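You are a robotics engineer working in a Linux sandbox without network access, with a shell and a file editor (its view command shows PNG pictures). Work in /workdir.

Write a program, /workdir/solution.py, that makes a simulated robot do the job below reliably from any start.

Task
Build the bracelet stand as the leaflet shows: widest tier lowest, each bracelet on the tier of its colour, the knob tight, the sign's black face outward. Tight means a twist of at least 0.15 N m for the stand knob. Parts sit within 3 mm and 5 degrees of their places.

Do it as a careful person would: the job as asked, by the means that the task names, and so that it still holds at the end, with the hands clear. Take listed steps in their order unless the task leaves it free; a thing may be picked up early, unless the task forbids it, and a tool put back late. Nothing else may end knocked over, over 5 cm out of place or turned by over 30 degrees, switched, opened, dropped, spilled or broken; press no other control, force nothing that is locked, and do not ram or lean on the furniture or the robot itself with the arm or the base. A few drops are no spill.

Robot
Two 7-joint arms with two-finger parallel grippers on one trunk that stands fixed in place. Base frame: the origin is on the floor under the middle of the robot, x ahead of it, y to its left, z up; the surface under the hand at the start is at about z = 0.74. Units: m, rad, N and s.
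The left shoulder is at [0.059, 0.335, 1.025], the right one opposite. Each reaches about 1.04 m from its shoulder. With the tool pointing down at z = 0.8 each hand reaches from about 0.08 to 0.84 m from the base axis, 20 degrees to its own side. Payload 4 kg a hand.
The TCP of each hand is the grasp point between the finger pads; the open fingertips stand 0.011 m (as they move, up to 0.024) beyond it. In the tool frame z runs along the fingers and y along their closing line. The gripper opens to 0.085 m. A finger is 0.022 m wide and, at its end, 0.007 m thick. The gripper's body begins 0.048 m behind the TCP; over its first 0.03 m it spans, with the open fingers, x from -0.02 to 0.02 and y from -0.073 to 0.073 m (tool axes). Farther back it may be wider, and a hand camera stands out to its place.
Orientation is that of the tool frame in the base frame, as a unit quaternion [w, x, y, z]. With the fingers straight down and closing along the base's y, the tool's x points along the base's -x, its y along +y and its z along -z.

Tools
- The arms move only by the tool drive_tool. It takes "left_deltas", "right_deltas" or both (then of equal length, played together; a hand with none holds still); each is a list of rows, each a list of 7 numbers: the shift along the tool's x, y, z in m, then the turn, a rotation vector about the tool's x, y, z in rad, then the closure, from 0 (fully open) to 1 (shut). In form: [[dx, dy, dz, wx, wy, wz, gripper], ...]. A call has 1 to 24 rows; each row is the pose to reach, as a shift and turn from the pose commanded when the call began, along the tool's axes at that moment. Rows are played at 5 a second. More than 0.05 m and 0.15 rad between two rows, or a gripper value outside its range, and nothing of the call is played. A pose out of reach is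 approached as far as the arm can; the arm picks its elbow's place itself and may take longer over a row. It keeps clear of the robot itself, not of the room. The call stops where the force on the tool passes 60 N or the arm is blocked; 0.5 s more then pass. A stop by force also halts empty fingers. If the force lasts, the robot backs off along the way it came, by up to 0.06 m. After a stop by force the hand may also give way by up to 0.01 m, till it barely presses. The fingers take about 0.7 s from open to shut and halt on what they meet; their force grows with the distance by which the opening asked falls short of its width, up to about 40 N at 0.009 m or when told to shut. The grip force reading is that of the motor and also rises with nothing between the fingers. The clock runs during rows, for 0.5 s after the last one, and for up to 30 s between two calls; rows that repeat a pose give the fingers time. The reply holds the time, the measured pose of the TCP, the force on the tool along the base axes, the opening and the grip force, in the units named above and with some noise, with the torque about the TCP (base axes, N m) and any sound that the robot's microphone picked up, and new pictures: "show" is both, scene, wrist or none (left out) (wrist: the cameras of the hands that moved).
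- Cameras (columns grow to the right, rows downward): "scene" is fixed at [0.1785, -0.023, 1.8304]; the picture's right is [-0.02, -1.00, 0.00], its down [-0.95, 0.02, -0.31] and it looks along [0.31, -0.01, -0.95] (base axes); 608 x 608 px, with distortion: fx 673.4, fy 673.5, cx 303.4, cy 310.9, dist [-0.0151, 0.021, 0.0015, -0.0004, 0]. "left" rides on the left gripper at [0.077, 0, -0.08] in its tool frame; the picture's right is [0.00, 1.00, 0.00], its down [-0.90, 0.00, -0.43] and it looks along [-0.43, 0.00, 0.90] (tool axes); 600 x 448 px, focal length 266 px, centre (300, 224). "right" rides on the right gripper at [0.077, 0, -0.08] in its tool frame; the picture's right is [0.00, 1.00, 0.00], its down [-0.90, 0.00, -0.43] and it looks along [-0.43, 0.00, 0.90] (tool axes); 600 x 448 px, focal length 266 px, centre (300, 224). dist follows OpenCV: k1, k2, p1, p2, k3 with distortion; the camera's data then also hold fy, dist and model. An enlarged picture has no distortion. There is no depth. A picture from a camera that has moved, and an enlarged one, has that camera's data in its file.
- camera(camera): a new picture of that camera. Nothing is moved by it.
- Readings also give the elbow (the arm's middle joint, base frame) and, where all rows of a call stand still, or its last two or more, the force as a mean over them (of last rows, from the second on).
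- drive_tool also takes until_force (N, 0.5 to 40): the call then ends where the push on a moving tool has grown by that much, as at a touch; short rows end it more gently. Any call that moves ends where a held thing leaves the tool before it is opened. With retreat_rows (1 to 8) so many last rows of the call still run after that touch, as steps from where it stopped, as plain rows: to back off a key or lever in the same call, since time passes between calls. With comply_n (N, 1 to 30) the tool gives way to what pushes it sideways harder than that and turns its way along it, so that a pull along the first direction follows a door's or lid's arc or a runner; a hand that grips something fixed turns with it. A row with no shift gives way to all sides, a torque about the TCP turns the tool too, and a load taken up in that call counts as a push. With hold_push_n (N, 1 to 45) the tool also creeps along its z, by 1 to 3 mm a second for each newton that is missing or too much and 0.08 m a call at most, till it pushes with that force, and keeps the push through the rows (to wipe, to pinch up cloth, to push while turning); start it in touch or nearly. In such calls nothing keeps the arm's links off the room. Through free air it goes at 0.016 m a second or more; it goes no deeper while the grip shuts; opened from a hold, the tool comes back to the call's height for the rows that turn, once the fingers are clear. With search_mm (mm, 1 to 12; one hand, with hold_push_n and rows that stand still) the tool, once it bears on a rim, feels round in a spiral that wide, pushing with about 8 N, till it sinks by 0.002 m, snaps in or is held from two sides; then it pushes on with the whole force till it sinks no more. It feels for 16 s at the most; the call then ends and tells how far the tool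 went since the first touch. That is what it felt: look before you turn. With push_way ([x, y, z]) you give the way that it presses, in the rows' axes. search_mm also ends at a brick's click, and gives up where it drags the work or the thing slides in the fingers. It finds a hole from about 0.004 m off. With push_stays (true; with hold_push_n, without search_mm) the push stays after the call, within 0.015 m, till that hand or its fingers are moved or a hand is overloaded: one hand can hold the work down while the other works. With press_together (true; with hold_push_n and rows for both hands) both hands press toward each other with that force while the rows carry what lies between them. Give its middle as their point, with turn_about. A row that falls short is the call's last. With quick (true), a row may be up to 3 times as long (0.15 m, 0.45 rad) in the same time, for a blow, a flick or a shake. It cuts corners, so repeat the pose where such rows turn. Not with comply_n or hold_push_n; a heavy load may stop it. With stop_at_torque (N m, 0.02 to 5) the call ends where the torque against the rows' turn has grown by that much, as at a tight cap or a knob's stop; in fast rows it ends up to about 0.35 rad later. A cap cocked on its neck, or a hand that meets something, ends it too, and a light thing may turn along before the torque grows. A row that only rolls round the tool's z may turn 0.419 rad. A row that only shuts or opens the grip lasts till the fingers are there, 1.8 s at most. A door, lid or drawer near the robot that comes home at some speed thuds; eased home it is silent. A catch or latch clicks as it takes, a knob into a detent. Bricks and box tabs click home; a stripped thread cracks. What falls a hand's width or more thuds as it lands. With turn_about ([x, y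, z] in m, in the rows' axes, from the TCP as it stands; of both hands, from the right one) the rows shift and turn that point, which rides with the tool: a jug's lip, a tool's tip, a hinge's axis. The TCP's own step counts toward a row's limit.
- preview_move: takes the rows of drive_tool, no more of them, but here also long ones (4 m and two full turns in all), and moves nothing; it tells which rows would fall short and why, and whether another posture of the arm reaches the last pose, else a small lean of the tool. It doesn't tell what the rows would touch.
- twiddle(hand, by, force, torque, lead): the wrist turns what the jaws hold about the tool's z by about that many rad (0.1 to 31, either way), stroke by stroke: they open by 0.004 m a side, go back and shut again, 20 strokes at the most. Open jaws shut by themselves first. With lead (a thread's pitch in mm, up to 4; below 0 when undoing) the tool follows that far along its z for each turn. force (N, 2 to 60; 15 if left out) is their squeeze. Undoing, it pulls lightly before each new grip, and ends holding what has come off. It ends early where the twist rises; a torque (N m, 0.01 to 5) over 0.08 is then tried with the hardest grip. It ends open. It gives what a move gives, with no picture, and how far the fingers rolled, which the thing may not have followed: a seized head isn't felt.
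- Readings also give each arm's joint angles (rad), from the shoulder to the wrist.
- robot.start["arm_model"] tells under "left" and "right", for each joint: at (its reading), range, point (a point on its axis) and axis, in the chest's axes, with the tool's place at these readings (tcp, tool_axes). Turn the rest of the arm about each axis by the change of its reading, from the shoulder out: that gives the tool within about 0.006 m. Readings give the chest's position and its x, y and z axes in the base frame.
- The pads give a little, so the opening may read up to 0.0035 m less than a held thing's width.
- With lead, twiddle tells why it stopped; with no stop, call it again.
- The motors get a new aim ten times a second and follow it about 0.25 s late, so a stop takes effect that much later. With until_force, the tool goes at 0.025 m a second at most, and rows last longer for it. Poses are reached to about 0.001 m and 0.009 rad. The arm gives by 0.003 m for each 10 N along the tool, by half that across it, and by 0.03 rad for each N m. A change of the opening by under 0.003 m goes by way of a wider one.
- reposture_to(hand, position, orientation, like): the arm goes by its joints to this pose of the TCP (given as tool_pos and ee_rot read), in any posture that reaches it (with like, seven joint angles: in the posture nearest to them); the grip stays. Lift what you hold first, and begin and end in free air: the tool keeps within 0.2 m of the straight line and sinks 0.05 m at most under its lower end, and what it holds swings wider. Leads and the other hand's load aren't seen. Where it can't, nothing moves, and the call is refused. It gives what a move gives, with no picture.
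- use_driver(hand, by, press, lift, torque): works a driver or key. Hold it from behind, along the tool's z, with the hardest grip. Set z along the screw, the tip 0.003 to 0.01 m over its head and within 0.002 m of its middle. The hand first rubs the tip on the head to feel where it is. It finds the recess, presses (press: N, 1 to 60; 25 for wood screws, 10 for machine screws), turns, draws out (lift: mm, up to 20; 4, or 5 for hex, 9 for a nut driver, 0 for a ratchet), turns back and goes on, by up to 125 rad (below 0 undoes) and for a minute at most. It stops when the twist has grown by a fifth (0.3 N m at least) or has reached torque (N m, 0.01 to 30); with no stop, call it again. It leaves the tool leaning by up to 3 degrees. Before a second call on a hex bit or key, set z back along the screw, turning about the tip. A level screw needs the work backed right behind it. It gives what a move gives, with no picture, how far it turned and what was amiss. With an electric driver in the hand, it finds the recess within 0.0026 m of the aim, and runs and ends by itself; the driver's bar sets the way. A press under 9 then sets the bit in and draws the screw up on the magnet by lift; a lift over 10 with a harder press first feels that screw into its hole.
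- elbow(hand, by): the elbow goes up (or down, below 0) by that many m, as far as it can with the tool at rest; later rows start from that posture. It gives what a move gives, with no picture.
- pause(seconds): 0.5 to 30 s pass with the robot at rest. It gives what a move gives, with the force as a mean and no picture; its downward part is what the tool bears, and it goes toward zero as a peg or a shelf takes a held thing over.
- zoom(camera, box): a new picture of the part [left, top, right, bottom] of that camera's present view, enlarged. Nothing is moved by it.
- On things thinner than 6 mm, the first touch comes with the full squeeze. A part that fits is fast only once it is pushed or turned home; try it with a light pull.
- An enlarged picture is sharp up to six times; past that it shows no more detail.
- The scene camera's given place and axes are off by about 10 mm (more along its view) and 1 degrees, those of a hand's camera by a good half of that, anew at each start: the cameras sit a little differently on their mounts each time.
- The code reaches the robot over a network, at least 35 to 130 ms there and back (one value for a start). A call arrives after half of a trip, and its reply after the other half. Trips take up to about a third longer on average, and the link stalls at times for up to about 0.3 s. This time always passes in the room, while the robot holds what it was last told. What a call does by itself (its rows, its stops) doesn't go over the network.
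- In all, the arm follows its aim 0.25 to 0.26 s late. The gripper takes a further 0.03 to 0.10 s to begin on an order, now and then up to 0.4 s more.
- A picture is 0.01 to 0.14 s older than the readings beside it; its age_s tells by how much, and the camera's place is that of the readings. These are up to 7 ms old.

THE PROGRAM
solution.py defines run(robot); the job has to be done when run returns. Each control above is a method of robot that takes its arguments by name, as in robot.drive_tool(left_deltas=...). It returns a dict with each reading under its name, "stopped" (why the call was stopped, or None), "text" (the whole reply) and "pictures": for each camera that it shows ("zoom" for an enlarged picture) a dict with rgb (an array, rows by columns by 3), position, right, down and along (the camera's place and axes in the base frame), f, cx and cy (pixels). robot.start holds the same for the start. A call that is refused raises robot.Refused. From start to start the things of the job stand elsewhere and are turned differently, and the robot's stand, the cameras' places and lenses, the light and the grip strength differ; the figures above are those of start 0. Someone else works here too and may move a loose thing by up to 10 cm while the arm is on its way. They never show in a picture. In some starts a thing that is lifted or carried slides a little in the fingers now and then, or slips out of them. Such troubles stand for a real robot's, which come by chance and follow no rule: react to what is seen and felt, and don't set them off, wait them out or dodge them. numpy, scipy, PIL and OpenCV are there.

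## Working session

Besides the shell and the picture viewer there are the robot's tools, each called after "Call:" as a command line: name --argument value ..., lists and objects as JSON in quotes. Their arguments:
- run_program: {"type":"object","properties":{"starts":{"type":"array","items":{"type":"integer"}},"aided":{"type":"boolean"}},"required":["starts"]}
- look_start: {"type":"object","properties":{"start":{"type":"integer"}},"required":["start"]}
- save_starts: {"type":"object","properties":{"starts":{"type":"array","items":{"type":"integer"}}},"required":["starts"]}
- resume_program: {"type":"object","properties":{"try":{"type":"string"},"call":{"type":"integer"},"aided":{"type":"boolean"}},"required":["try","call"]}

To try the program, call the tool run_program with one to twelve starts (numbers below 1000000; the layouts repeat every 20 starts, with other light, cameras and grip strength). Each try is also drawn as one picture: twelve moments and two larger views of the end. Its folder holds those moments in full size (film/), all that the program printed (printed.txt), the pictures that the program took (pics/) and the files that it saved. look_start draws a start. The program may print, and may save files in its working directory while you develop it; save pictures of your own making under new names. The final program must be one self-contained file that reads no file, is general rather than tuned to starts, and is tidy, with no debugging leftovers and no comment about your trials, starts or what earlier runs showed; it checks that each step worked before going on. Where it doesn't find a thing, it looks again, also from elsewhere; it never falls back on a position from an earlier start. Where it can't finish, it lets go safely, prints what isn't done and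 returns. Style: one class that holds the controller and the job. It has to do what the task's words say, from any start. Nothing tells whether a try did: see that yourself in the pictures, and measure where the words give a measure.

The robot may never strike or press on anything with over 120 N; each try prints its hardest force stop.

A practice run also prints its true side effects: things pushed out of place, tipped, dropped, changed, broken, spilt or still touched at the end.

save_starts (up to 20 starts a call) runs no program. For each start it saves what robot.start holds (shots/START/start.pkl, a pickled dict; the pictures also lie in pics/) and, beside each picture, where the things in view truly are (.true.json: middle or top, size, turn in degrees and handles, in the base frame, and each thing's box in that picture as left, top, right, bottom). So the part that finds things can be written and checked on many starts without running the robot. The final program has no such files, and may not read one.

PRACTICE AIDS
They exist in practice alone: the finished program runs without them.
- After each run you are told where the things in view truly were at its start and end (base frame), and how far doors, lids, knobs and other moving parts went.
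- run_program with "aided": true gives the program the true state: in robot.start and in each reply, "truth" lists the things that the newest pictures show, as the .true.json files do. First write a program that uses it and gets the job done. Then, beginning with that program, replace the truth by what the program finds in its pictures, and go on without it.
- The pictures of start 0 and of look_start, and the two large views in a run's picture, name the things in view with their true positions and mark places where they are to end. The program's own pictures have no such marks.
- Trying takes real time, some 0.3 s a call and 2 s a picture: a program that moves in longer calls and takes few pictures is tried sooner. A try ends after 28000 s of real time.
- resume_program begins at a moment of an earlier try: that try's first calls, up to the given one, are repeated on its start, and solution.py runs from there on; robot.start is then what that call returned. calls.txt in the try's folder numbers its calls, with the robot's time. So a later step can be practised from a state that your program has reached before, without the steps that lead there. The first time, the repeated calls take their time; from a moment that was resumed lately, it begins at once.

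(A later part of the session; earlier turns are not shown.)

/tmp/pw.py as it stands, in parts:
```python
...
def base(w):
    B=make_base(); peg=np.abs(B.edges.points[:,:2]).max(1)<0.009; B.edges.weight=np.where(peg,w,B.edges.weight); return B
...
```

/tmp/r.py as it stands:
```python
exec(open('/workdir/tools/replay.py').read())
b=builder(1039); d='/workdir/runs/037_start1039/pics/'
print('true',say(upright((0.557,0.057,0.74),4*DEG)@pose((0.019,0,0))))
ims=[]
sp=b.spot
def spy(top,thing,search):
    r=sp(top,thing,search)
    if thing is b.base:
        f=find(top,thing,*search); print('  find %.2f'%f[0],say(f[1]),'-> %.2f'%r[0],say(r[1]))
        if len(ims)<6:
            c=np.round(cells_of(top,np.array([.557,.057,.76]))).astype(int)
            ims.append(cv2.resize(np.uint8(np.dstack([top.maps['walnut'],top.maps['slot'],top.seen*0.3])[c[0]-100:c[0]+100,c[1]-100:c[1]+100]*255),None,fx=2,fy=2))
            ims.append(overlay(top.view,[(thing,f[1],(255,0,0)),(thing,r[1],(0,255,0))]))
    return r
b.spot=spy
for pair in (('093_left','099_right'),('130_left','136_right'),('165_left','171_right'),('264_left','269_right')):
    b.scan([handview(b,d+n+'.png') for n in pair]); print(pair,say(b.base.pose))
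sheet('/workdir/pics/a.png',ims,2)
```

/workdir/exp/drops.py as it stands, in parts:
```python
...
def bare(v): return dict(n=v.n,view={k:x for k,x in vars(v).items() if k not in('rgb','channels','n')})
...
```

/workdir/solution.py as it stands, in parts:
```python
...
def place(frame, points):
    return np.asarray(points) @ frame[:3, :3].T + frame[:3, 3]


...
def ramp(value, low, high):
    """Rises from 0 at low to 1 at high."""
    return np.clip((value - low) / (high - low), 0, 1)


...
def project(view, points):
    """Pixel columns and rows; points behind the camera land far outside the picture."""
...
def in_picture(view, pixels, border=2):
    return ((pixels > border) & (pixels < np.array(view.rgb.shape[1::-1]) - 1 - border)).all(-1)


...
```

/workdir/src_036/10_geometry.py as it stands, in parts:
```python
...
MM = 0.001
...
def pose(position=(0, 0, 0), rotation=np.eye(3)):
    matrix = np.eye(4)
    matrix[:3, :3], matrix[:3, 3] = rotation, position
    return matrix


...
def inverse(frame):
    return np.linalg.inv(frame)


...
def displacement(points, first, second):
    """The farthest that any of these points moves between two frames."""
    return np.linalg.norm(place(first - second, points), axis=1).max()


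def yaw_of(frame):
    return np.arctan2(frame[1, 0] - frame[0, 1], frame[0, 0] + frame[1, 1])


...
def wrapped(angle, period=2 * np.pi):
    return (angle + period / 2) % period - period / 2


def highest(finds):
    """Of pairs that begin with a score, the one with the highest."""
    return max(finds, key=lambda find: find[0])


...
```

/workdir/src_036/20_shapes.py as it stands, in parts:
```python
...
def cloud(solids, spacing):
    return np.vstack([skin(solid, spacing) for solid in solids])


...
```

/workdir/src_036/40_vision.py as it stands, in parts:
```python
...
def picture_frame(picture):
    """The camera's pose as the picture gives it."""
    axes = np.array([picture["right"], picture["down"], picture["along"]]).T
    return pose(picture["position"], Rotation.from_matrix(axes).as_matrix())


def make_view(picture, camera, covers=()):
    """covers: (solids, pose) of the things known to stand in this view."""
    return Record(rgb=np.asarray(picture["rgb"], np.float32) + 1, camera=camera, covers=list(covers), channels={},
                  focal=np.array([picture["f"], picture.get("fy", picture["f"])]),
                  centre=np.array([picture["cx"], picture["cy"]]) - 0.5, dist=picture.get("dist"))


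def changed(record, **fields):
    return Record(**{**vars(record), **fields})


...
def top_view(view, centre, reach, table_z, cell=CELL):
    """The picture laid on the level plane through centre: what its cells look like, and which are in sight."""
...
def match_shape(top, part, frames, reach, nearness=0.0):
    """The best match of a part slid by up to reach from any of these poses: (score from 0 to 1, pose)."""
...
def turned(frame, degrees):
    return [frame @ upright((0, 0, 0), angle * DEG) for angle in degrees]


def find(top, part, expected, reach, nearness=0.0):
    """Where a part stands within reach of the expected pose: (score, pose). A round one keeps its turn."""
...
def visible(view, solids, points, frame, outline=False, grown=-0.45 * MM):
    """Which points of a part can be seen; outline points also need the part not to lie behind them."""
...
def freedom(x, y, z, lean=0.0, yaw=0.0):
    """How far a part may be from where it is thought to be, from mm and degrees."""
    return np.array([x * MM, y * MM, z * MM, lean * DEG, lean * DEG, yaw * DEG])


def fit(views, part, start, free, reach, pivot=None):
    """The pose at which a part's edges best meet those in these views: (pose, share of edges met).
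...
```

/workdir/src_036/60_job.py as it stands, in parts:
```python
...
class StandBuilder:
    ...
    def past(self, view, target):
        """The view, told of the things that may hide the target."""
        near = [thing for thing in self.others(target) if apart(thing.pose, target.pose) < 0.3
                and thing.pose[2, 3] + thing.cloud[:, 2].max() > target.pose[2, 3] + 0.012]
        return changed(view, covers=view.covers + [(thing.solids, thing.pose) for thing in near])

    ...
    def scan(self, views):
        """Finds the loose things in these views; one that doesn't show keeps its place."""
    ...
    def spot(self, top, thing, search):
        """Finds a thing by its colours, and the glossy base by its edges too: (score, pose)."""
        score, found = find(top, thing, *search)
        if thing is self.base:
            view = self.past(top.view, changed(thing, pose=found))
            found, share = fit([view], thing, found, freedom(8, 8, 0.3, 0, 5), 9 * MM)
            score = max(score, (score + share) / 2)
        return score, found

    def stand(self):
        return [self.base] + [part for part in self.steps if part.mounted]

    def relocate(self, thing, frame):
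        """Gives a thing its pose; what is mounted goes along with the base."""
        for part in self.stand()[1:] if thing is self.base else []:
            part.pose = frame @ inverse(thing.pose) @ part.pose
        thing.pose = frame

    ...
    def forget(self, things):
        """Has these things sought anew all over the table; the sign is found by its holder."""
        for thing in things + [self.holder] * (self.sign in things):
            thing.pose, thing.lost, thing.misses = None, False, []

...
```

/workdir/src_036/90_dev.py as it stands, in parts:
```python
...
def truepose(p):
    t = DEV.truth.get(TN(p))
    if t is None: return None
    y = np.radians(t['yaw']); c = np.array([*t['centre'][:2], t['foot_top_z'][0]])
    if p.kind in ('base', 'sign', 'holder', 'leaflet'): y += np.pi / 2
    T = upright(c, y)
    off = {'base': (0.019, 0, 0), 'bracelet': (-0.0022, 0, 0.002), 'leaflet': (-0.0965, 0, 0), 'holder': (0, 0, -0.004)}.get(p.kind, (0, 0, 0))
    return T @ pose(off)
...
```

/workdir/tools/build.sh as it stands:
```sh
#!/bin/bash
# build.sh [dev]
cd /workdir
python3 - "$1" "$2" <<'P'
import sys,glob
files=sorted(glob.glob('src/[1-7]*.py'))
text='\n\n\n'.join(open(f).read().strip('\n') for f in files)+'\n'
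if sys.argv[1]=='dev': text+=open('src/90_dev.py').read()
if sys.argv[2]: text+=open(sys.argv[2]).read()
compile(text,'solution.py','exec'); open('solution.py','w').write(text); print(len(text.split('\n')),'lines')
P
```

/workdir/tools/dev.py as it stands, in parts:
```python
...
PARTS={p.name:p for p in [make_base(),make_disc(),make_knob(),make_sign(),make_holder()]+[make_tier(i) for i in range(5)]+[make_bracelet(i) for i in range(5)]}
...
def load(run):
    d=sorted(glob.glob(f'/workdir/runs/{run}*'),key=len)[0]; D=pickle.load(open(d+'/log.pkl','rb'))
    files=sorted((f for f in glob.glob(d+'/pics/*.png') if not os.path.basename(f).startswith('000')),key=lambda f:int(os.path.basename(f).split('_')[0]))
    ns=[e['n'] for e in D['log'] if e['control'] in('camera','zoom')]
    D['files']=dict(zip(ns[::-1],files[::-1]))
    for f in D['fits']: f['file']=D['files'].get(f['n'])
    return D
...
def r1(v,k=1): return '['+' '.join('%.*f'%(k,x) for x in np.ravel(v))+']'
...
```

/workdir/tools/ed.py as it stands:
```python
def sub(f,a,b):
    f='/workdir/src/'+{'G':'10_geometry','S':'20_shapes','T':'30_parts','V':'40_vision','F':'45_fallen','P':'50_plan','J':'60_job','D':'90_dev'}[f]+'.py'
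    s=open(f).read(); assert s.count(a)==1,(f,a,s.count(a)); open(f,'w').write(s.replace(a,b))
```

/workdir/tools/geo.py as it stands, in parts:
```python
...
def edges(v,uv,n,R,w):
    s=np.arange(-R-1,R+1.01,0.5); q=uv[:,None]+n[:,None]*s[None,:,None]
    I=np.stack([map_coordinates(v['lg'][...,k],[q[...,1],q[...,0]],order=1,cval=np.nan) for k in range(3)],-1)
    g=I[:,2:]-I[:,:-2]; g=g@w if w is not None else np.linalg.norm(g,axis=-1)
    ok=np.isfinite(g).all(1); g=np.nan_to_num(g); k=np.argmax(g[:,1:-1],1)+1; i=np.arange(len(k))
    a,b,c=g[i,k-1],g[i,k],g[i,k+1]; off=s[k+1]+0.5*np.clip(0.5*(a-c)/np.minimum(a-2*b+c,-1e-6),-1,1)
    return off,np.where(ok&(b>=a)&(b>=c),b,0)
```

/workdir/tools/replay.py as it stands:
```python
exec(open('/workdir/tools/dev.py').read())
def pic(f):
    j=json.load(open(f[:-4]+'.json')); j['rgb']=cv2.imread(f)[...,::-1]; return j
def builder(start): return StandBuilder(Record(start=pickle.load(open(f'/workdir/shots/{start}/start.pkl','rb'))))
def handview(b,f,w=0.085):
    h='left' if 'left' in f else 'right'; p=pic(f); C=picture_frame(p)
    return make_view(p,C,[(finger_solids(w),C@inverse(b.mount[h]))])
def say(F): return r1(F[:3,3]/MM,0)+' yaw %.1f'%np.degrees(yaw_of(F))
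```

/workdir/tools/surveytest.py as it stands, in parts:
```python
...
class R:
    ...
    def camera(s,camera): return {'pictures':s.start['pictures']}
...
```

View /workdir/pics/a.png

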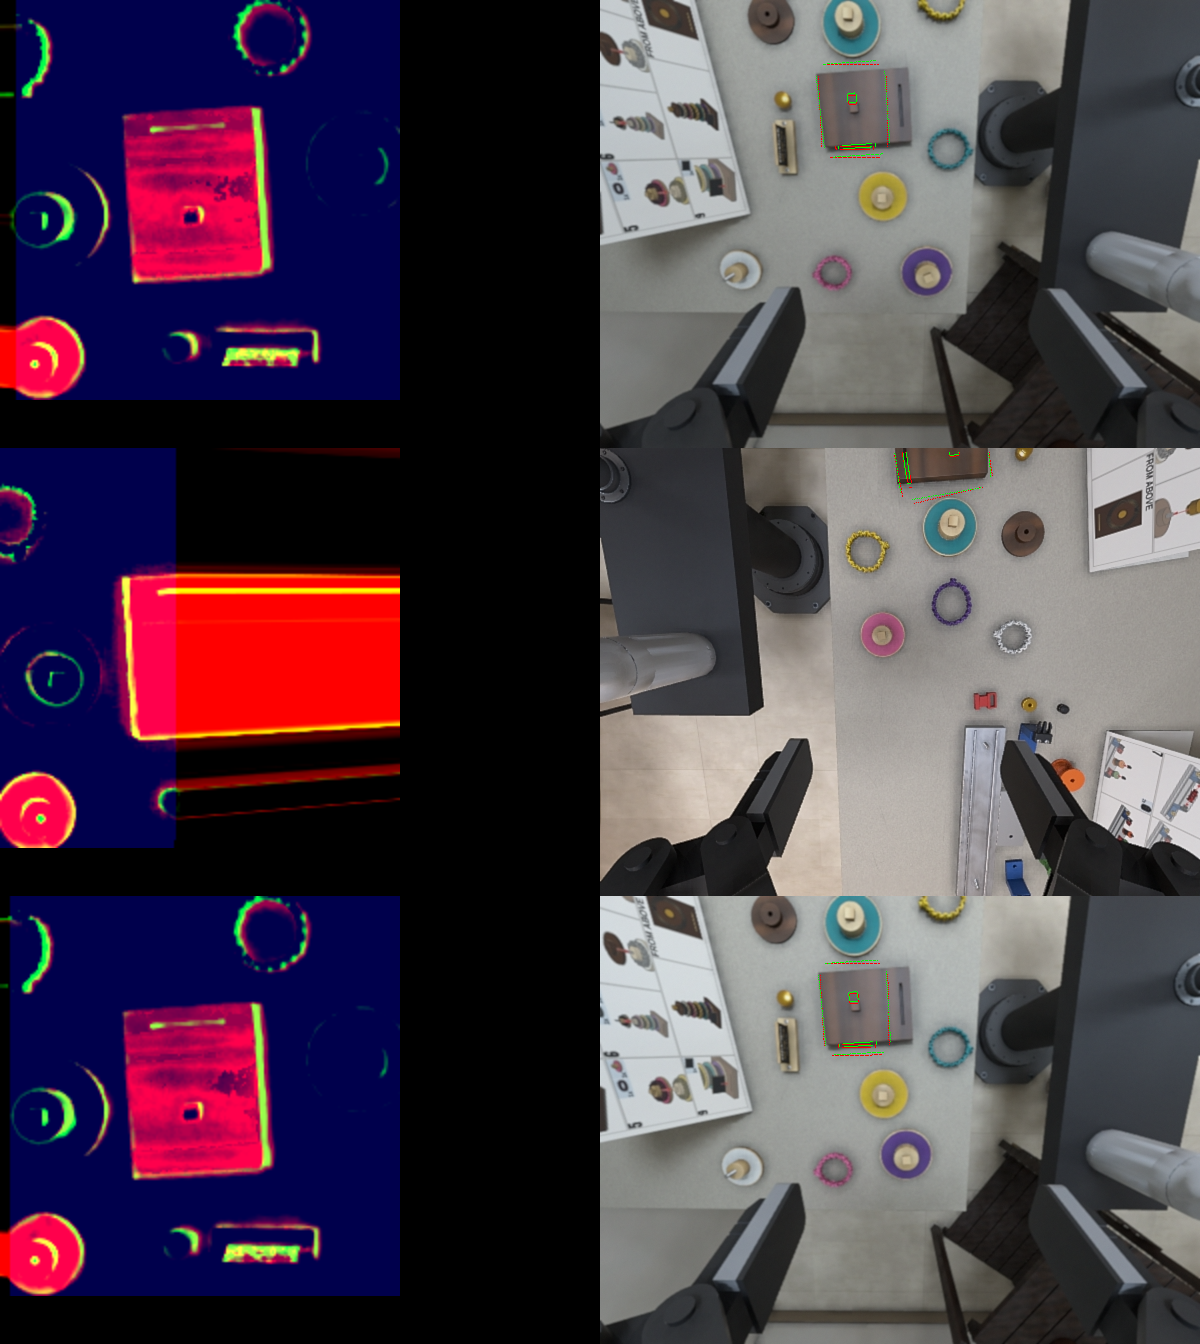

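```bash
cd /workdir && python - <<'E'
exec(open('tools/ed.py').read())
sub('J','''        """Finds a thing by its colours, and the glossy base by its edges too: (score, pose)."""
        score, found = find(top, thing, *search)
        if thing is self.base:
            view = self.past(top.view, changed(thing, pose=found))
            found, share = fit([view], thing, found, freedom(8, 8, 0.3, 0, 5), 9 * MM)
            score = max(score, (score + share) / 2)
        return score, found
''','''        """Finds a thing by its colours, and the glossy base by its edges too: (score, pose).

        A dark side of the base may pass for its slot, so it is tried in each quarter turn as long as it is bare.
        """
        finds = [find(top, thing, *search)]
        if thing is not self.base:
            return finds[0]
        middle, results = pose(thing.cloud.mean(0)), []
        for frame in turned(finds[0][1] @ middle, () if self.tiers[0].mounted else (90, 180, 270)):
            finds.append(match_shape(top, thing, turned(frame @ inverse(middle), range(-9, 10, 3)), 0.03))
        for score, found in finds:
            view = self.past(top.view, changed(thing, pose=found))
            found, share = fit([view], thing, found, freedom(8, 8, 0.3, 0, 5), 9 * MM)
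            results.append((score + 2 * share, max(score, (score + share) / 2), found))
        return highest(results)[1:]
''')
E
grep -n "def highest" -A3 src/10_geometry.py; cat tools/overviews.py tools/surveytest.py | head -70; ls runs | tr '\n' ' ' | tail -c 1500
```

```text
99:def highest(finds):
100-    """Of pairs that begin with a score, the one with the highest."""
101-    return max(finds, key=lambda find: find[0])
102-
# exec after dev.py: overview(run dir, k) -> calibrated views of the k-th survey of a side-camera run, with truth
def quat_pose(r,h):
    w,x,y,z=r[h+'_ee_rot']; return pose(r[h+'_tool_pos'],Rotation.from_quat([x,y,z,w]).as_matrix())
def surveys(run):
    D=load(run); d=os.path.dirname(os.path.dirname(next(iter(D['files'].values()))))
    st=sorted(glob.glob(d+'/state_*.pkl'),key=lambda f:int(f.split('_')[-1][:-4]))
    V=pickle.load(open(st[0],'rb')); mount=V['vars']['mount']; tz=V['vars']['table_z']; R={}; truth={}; out=[]; cur=[]
    for e in D['log']:
        R.update(e['reply']); t=e['reply'].get('truth') or []
        for x in (t if isinstance(t,list) else t['things']): truth[x['name']]=x
        if e['control']=='camera':
            c=e['args']['camera']
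            if c=='scene': out.append(dict(n=e['n'],tz=tz,truth=dict(truth),views=[(D['files'][e['n']],mount[c],[])]))
            elif quat_pose(R,c)[2,3]>1.17 and abs(quat_pose(R,c)[1,3])>0.15:
                T=quat_pose(R,c); cur.append((D['files'][e['n']],T@mount[c],[(finger_solids(R[c+'_grip_width']),T)]))
                if c=='right': out.append(dict(n=e['n'],tz=tz,truth=dict(truth),views=cur)); cur=[]
    return out
def opened(file,cam,covers):
    p=json.load(open(file[:-3]+'json')); p['rgb']=cv2.imread(file)[...,::-1]; return make_view(p,cam,covers)
exec(open('/workdir/tools/dev.py').read())
import sys
class R:
    class Refused(Exception): pass
    def __init__(s,S): s.start=S
    def pause(s,**k): return {}
    def camera(s,camera): return {'pictures':s.start['pictures']}
for s in eval(sys.argv[1]):
    S=pickle.load(open(f'/workdir/shots/{s}/start.pkl','rb')); b=StandBuilder(R(S))
    T={t['name']:t for t in json.load(open(f'/workdir/shots/{s}/pics/000_scene.true.json'))['things']}
    if not b.overhead: continue
    b.scan([b.look("scene")]); out=[]; offs={}
    for p in b.things:
        t=T.get(TN(p))
        if p.pose is None: out.append(p.name+(' none' if t else ' none(hidden)'))
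        elif t is None: out.append(p.name+' ghost')
        else: offs[p.name]=(p.pose-truepose(p,t))[:2,3]*1e3
    m=np.median(list(offs.values()),0)
    out+=['%s off %.0f'%(n,np.linalg.norm(o-m)) for n,o in offs.items() if np.linalg.norm(o-m)>(40 if n=='leaflet' else 15)]
    print(s,r1(m,0),[o for o in out if 'hidden' not in o],flush=True) if [o for o in out if 'hidden' not in o] else None
import resource; print('MB',resource.getrusage(0).ru_maxrss//1024,'cpu',time.process_time())
_start200 020_start201 020_start202 020_start203 020_start205 020_start207 020_start208 020_start209 020_start210 020_start211 020_start213 020_start214 021_start220 021_start221 021_start222 021_start223 021_start225 021_start227 021_start228 021_start229 021_start230 021_start231 021_start233 021_start234 028_start12 028_start19 028_start220 028_start311 028_start318 028_start327 028_start354 028_start356 028_start368 028_start374 028_start4 028_start6 029_start204 029_start206 029_start220 029_start311 029_start318 029_start327 029_start354 029_start356 030_start200 030_start201 030_start202 030_start203 030_start205 030_start207 030_start208 030_start318 030_start356 031_start1000 031_start1001 031_start1002 031_start1003 031_start1004 031_start1005 031_start1006 031_start1007 031_start1008 031_start1009 032_start1001 032_start1009 032_start12 032_start374 032_start4 033_start1009 033_start1010 033_start1011 033_start1012 033_start1013 033_start1014 033_start1015 033_start1016 033_start1017 033_start1018 034_start1019 034_start1020 034_start1021 034_start1022 034_start1023 034_start1024 034_start1025 034_start1026 034_start1027 034_start1028 035_start1019 035_start1023 035_start1024 035_start1026 036_start1029 036_start1030 036_start1031 036_start1032 036_start1033 036_start1034 036_start1035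 036_start1036 036_start1037 036_start1038 037_start1039 037_start1040 037_start1041 037_start1042 037_start1043 037_start1044 037_start1045 037_start1046 037_start1047 037_start1048 
```

```bash
cd /workdir && sed -i 's/"""Of pairs that begin with a score, the one with the highest."""/"""Of tuples that begin with a score, the one with the highest."""/' src/10_geometry.py && cat > tools/basetest.py <<'E'
exec(open('/workdir/tools/replay.py').read())
import sys,re
from multiprocessing import Pool
cv2.setNumThreads(1)
def truth(start):
    for s in [start]+list(range(start%20,420,20)):
        for f in glob.glob(f'/workdir/shots/{s}/pics/*.true.json'):
            for t in json.load(open(f))['things']:
                if t['name']=='stand base': return truepose(PARTS['base'],t)
B=builder(0); _high=highest
def one(c):
    global highest
    start,f=c; b=B; b.forget(b.things); T=truth(start)
    v=make_view(pic(f),picture_frame(pic(f))) if 'scene' in f else handview(b,f)
    if 'scene' in f and v.camera[2,2]>-0.85: return None
    shown=visible(v,[],b.base.edges.points,T).mean()
    if shown<0.3 or ('000_' in f and shown<0.95): return None
    top=top_view(v,np.r_[T[:2,3],0.752],0.24,0.74); search=(pose((*T[:2,3],0.74)),0.12,0.5)
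    ok=lambda F: displacement(b.base.cloud,F,T)<(0.05 if 'scene' in f else 0.02) and abs(wrapped(yaw_of(F)-yaw_of(T)))<0.15
    old=find(top,b.base,*search); seen=[]
    def highest(r): r=list(r); seen.append(sorted(x[0] for x in r)); return _high(r)
    new=b.spot(top,b.base,search)
    return f[-32:],shown,abs(wrapped(yaw_of(old[1])-yaw_of(T)))<0.3,ok(new[1]),old[0],new[0],seen[-1][-1]-seen[-1][-2]
if __name__=='__main__':
    C=[]
    for d in sorted(glob.glob('/workdir/runs/03[2-9]_*')):
        if '/035_' in d: continue
        s=int(d.split('start')[-1]); F=sorted(glob.glob(d+'/pics/*.png'),key=lambda f:int(os.path.basename(f).split('_')[0]))[3:]
        z=[i for i,f in enumerate(F) if 'zoom' in f]
        if not z: continue
        G=[f for f in F[:z[0]] if 'scene' in f or json.load(open(f[:-3]+'json'))['position'][2]>1.25]
        C+=[(s,f) for f in (G[-1:] if 'scene' in G[-1] else G)]
    for d in sorted(glob.glob('/workdir/shots/*')):
        C+=[(int(d.split('/')[-1]),f) for f in glob.glob(d+'/pics/000_[lr]*.png')]
    R=[r for r in Pool(2).map(one,C,4) if r]
    for kind,sel in (('scene',lambda r:'scene' in r[0]),('overlook',lambda r:'scene' not in r[0] and '000_' not in r[0]),('start hand',lambda r:'000_' in r[0])):
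        Q=[r for r in R if sel(r)]; print(kind,len(Q),'old ok',sum(r[2] for r in Q),'new ok',sum(r[3] for r in Q),'least margins',r1(sorted(r[6] for r in Q if r[3])[:6],2))
        for r in Q:
            if not r[3] or not r[2]: print('   %s shown %.2f old %d new %d scores %.2f %.2f margin %.2f'%r)
E
time python tools/basetest.py
```

```text
scene 38 old ok 38 new ok 38 least margins [0.19 0.36 0.38 0.41 0.54 0.57]
overlook 37 old ok 31 new ok 34 least margins [0.33 0.37 0.43 0.47 0.67 0.70]
   /032_start1009/pics/009_left.png shown 0.30 old 1 new 0 scores 0.43 0.43 margin 0.18
   /032_start1009/pics/134_left.png shown 0.31 old 1 new 0 scores 0.46 0.46 margin 0.18
   s/032_start374/pics/009_left.png shown 0.73 old 0 new 1 scores 0.51 0.65 margin 0.85
   s/032_start374/pics/052_left.png shown 0.73 old 0 new 1 scores 0.49 0.52 margin 0.43
   s/032_start374/pics/093_left.png shown 0.72 old 0 new 1 scores 0.48 0.59 margin 0.67
   /033_start1009/pics/009_left.png shown 0.31 old 1 new 0 scores 0.46 0.46 margin 0.17
   /037_start1039/pics/009_left.png shown 1.00 old 0 new 1 scores 0.51 0.50 margin 0.47
   /037_start1039/pics/052_left.png shown 1.00 old 0 new 1 scores 0.49 0.50 margin 0.37
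   /037_start1039/pics/093_left.png shown 1.00 old 0 new 1 scores 0.50 0.49 margin 0.33
start hand 250 old ok 243 new ok 240 least margins [0.03 0.04 0.08 0.11 0.19 0.19]
   kdir/shots/280/pics/000_left.png shown 1.00 old 0 new 1 scores 0.48 0.62 margin 0.89
   orkdir/shots/3/pics/000_left.png shown 1.00 old 1 new 0 scores 0.76 0.62 margin 0.08
   kdir/shots/300/pics/000_left.png shown 1.00 old 0 new 1 scores 0.56 0.75 margin 1.14
   kdir/shots/301/pics/000_left.png shown 1.00 old 1 new 0 scores 0.63 0.63 margin 0.56
   dir/shots/318/pics/000_right.png shown 1.00 old 1 new 0 scores 0.76 0.76 margin 0.84
   kdir/shots/333/pics/000_left.png shown 1.00 old 0 new 1 scores 0.48 0.54 margin 0.68
   kdir/shots/337/pics/000_left.png shown 1.00 old 1 new 0 scores 0.89 0.89 margin 0.91
   kdir/shots/345/pics/000_left.png shown 1.00 old 1 new 0 scores 0.54 0.50 margin 0.02
   dir/shots/350/pics/000_right.png shown 1.00 old 1 new 0 scores 0.86 0.86 margin 0.53
   kdir/shots/360/pics/000_left.png shown 0.98 old 1 new 0 scores 0.71 0.71 margin 0.84
   dir/shots/379/pics/000_right.png shown 1.00 old 1 new 0 scores 0.74 0.74 margin 0.38
   kdir/shots/382/pics/000_left.png shown 1.00 old 0 new 1 scores 0.51 0.49 margin 0.33
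   dir/shots/394/pics/000_right.png shown 1.00 old 1 new 0 scores 0.72 0.72 margin 0.63
   kdir/shots/400/pics/000_left.png shown 1.00 old 0 new 0 scores 0.48 0.45 margin 0.51
   kdir/shots/411/pics/000_left.png shown 1.00 old 0 new 1 scores 0.50 0.53 margin 0.39
   kdir/shots/413/pics/000_left.png shown 1.00 old 0 new 1 scores 0.55 0.57 margin 0.24
real	4m37.749s
user	9m1.112s
sys	0m1.233s
```

```bash
cd /workdir && cat > /tmp/r2.py <<'E'
exec(open('/workdir/tools/basetest.py').read().split("if __name__")[0])
def go(d):
    s=int(d.split('start')[-1]); F=sorted(glob.glob(d+'/pics/*.png'),key=lambda f:int(os.path.basename(f).split('_')[0]))[3:]
    z=[i for i,f in enumerate(F) if 'zoom' in f]
    if not z: return ''
    G=[f for f in F[:z[0]] if 'scene' not in f and json.load(open(f[:-3]+'json'))['position'][2]>1.25]; out=''
    for pair in zip(G[::2],G[1::2]):
        b=builder(0); log=[]; sp=b.spot
        def spy(top,thing,search):
            r=sp(top,thing,search)
            if thing is b.base: log.append('%.2f(%.0f mm)'%(r[0],displacement(thing.cloud,r[1],truth(s))/MM))
            return r
        b.spot=spy; t=time.time(); b.scan([handview(b,f) for f in pair])
        out+='%s %s -> %s %.1fs\n'%(pair[0][-30:],log,'none' if b.base.pose is None else '%.0f mm'%(displacement(b.base.cloud,b.base.pose,truth(s))/MM),time.time()-t)
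    return out
print(''.join(Pool(2).map(go,[d for d in sorted(glob.glob('/workdir/runs/03[2-9]_*')) if '/035_' not in d],1)))
E
time python /tmp/r2.py
```

```text
32_start1009/pics/009_left.png ['0.48(60 mm)', '0.82(5 mm)'] -> 5 mm 8.6s
32_start1009/pics/053_left.png ['0.48(59 mm)', '0.79(5 mm)'] -> 5 mm 7.4s
32_start1009/pics/095_left.png ['0.45(63 mm)', '0.78(5 mm)'] -> 5 mm 7.2s
32_start1009/pics/134_left.png ['0.46(55 mm)', '0.77(5 mm)'] -> 5 mm 8.5s
032_start374/pics/009_left.png ['0.64(5 mm)', '0.84(10 mm)'] -> 10 mm 8.6s
032_start374/pics/052_left.png ['0.60(5 mm)', '0.85(10 mm)'] -> 10 mm 7.5s
032_start374/pics/093_left.png ['0.63(5 mm)', '0.84(10 mm)'] -> 10 mm 7.3s
33_start1009/pics/009_left.png ['0.50(60 mm)', '0.80(5 mm)'] -> 5 mm 8.6s
33_start1009/pics/053_left.png ['0.48(59 mm)', '0.82(5 mm)'] -> 5 mm 7.8s
33_start1009/pics/093_left.png ['0.48(58 mm)', '0.79(5 mm)'] -> 5 mm 7.3s
33_start1017/pics/009_left.png ['0.61(11 mm)', '0.94(9 mm)'] -> 9 mm 8.0s
33_start1017/pics/053_left.png ['0.59(11 mm)', '0.92(9 mm)'] -> 9 mm 7.7s
33_start1017/pics/094_left.png ['0.59(11 mm)', '0.92(9 mm)'] -> 9 mm 8.4s
34_start1020/pics/009_left.png ['0.73(9 mm)', '0.86(11 mm)'] -> 11 mm 7.5s
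34_start1020/pics/050_left.png ['0.71(9 mm)', '0.87(11 mm)'] -> 11 mm 6.6s
34_start1020/pics/091_left.png ['0.69(9 mm)', '0.87(11 mm)'] -> 11 mm 7.4s
34_start1027/pics/009_left.png ['0.73(15 mm)', '0.80(9 mm)'] -> 9 mm 6.3s
34_start1027/pics/053_left.png ['0.74(13 mm)', '0.81(10 mm)'] -> 10 mm 7.5s
34_start1027/pics/094_left.png ['0.76(13 mm)', '0.79(10 mm)'] -> 10 mm 7.0s
37_start1039/pics/009_left.png ['0.50(14 mm)', '0.45(153 mm)'] -> 14 mm 8.2s
37_start1039/pics/052_left.png ['0.50(14 mm)', '0.46(154 mm)'] -> 14 mm 6.1s
37_start1039/pics/093_left.png ['0.49(14 mm)', '0.41(153 mm)'] -> 14 mm 6.0s

real	1m30.635s
user	2m46.975s
sys	0m1.849s
```

```bash
cd /workdir && python - <<'E'
exec(open('tools/ed.py').read())
sub('J','''            results.append((score + 2 * share, max(score, (score + share) / 2), found))
''','''            whole = ramp(in_picture(view, project(view, place(found, thing.cloud))).mean(), 0, 0.8)
            results.append((score + 2 * share, whole * max(score, (score + share) / 2), found))
''')
E
sed -i "s#03\[2-9\]_\*')) if '/035_' not in d#03[2-9]_*')) if d[-4:] in('1039','t374') or '033_start1009' in d#" /tmp/r2.py; python /tmp/r2.py; python /tmp/r.py | grep -v find; tools/build.sh; awk 'length>120' solution.py | wc -l; diff solution.py solution_036.py; cp -r src src_038
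```

```text
032_start374/pics/009_left.png ['0.60(5 mm)', '0.84(10 mm)'] -> 10 mm 8.3s
032_start374/pics/052_left.png ['0.55(5 mm)', '0.85(10 mm)'] -> 10 mm 8.6s
032_start374/pics/093_left.png ['0.58(5 mm)', '0.84(10 mm)'] -> 10 mm 9.3s
33_start1009/pics/009_left.png ['0.45(60 mm)', '0.80(5 mm)'] -> 5 mm 8.3s
33_start1009/pics/053_left.png ['0.42(59 mm)', '0.82(5 mm)'] -> 5 mm 8.5s
33_start1009/pics/093_left.png ['0.42(58 mm)', '0.79(5 mm)'] -> 5 mm 9.1s
37_start1039/pics/009_left.png ['0.50(14 mm)', '0.25(153 mm)'] -> 14 mm 6.4s
37_start1039/pics/052_left.png ['0.50(14 mm)', '0.24(154 mm)'] -> 14 mm 6.2s
37_start1039/pics/093_left.png ['0.49(14 mm)', '0.22(153 mm)'] -> 14 mm 6.5s

true [576 58 740] yaw 4.0
('093_left', '099_right') [567 49 740] yaw 3.7
('130_left', '136_right') [567 49 740] yaw 3.7
('165_left', '171_right') [567 49 740] yaw 3.7
('264_left', '269_right') [567 49 740] yaw 3.7
1952 lines
0
100c100
<     """Of tuples that begin with a score, the one with the highest."""
---
>     """Of pairs that begin with a score, the one with the highest."""
1407,1417c1407,1409
<         """Finds a thing by its colours, and the glossy base by its edges too: (score, pose).
< 
<         A dark side of the base may pass for its slot, so it is tried in each quarter turn as long as it is bare.
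<         """
<         finds = [find(top, thing, *search)]
<         if thing is not self.base:
<             return finds[0]
<         middle, results = pose(thing.cloud.mean(0)), []
<         for frame in turned(finds[0][1] @ middle, () if self.tiers[0].mounted else (90, 180, 270)):
<             finds.append(match_shape(top, thing, turned(frame @ inverse(middle), range(-9, 10, 3)), 0.03))
<         for score, found in finds:
---
>         """Finds a thing by its colours, and the glossy base by its edges too: (score, pose)."""
>         score, found = find(top, thing, *search)
>         if thing is self.base:
1420,1422c1412,1413
<             whole = ramp(in_picture(view, project(view, place(found, thing.cloud))).mean(), 0, 0.8)
<             results.append((score + 2 * share, whole * max(score, (score + share) / 2), found))
<         return highest(results)[1:]
---
>             score = max(score, (score + share) / 2)
>         return score, found
```

Call:
run_program --starts '[1039,374]'

```text
start 1039: the program ran to its end; ended at 1373 s after 654 calls; force stops 0; side effects: none; picture: runs/039_start1039/film.png
truly, at the start (base frame, m): stand base middle [0.557, 0.057, 0.757], turned -86.0 degrees; purple tier middle [0.437, 0.372, 0.761], turned 23.0 degrees; purple sample bracelet middle [0.591, -0.222, 0.749], turned 89.0 degrees; teal tier middle [0.581, -0.084, 0.761], turned 86.0 degrees; teal sample bracelet middle [0.4, 0.125, 0.749], turned 173.0 degrees; yellow tier middle [0.527, 0.216, 0.761], turned -94.0 degrees; yellow sample bracelet middle [0.424, -0.128, 0.749], turned 17.0 degrees; pink tier middle [0.453, -0.286, 0.761], turned -172.0 degrees; pink sample bracelet middle [0.631, 0.374, 0.749], turned 7.0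 degrees; white tier middle [0.82, 0.37, 0.771], turned 81.0 degrees; white sample bracelet middle [0.716, -0.288, 0.749], turned 169.0 degrees; top disc middle [0.722, -0.093, 0.749], turned 12.0 degrees; size sign middle [0.708, 0.125, 0.77], turned -90.0 degrees; stand knob middle [0.708, 0.042, 0.75], turned -122.0 degrees; red buckle socket middle [0.671, -0.423, 0.746], turned -175.0 degrees
truly, at the end (base frame, m): stand base middle [0.557, 0.057, 0.757], turned -86.0 degrees; purple tier middle [0.576, 0.058, 0.785], turned 3.0 degrees; purple sample bracelet middle [0.578, 0.058, 0.782], turned 4.0 degrees; teal tier middle [0.576, 0.058, 0.818], turned 94.0 degrees; teal sample bracelet middle [0.578, 0.057, 0.815], turned 3.0 degrees; yellow tier middle [0.577, 0.059, 0.851], turned -86.0 degrees; yellow sample bracelet middle [0.579, 0.058, 0.848], turned 4.0 degrees; pink tier middle [0.577, 0.059, 0.884], turned -176.0 degrees; pink sample bracelet middle [0.579, 0.058, 0.881], turned 5.0 degrees; white tier middle [0.577, 0.059, 0.927], turned 4.0 degrees; white sample bracelet middle [0.579, 0.058, 0.914], turned 5.0 degrees; top disc middle [0.577, 0.059, 0.938], turned 39.0 degrees; size sign middle [0.493, 0.053, 0.778], turned -86.0 degrees; stand knob middle [0.577, 0.059, 0.957], turned -149.0 degrees
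The stand is built.

start 374: the program ran to its end; ended at 1358 s after 625 calls; force stops 0; side effects: none; picture: runs/039_start374/film.png
truly, at the start (base frame, m): stand base middle [0.508, -0.099, 0.757], turned -94.0 degrees; purple tier middle [0.381, 0.271, 0.761], turned -139.0 degrees; purple sample bracelet middle [0.509, -0.419, 0.749], turned 128.0 degrees; teal tier middle [0.536, -0.248, 0.761], turned -85.0 degrees; teal sample bracelet middle [0.43, 0.069, 0.749], turned 120.0 degrees; yellow tier middle [0.562, 0.042, 0.761], turned -76.0 degrees; yellow sample bracelet middle [0.401, -0.246, 0.749], turned -131.0 degrees; pink tier middle [0.376, -0.387, 0.761], turned -106.0 degrees; pink sample bracelet middle [0.53, 0.231, 0.749], turned 94.0 degrees; white tier middle [0.797, 0.134, 0.771], turned 175.0 degrees; white sample bracelet middle [0.646, -0.427, 0.749], turned -37.0 degrees; top disc middle [0.662, -0.145, 0.749], turned -105.0 degrees; size sign middle [0.658, -0.025, 0.77], turned -90.0 degrees; stand knob middle [0.38, -0.085, 0.75], turned 115.0 degrees; red buckle socket middle [0.621, -0.573, 0.746], turned -175.0 degrees; thumb nut middle [0.713, -0.58, 0.747], turned -90.0 degrees
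truly, at the end (base frame, m): stand base middle [0.508, -0.099, 0.757], turned -94.0 degrees; purple tier middle [0.527, -0.101, 0.785], turned 176.0 degrees; purple sample bracelet middle [0.528, -0.101, 0.782], turned -4.0 degrees; teal tier middle [0.527, -0.101, 0.818], turned -94.0 degrees; teal sample bracelet middle [0.528, -0.1, 0.815], turned -6.0 degrees; yellow tier middle [0.527, -0.101, 0.851], turned -94.0 degrees; yellow sample bracelet middle [0.529, -0.102, 0.848], turned -4.0 degrees; pink tier middle [0.527, -0.101, 0.884], turned -93.0 degrees; pink sample bracelet middle [0.528, -0.101, 0.881], turned -4.0 degrees; white tier middle [0.527, -0.101, 0.927], turned 176.0 degrees; white sample bracelet middle [0.53, -0.102, 0.914], turned -3.0 degrees; top disc middle [0.527, -0.102, 0.938], turned -93.0 degrees; size sign middle [0.444, -0.095, 0.778], turned -94.0 degrees
The stand is built.
```

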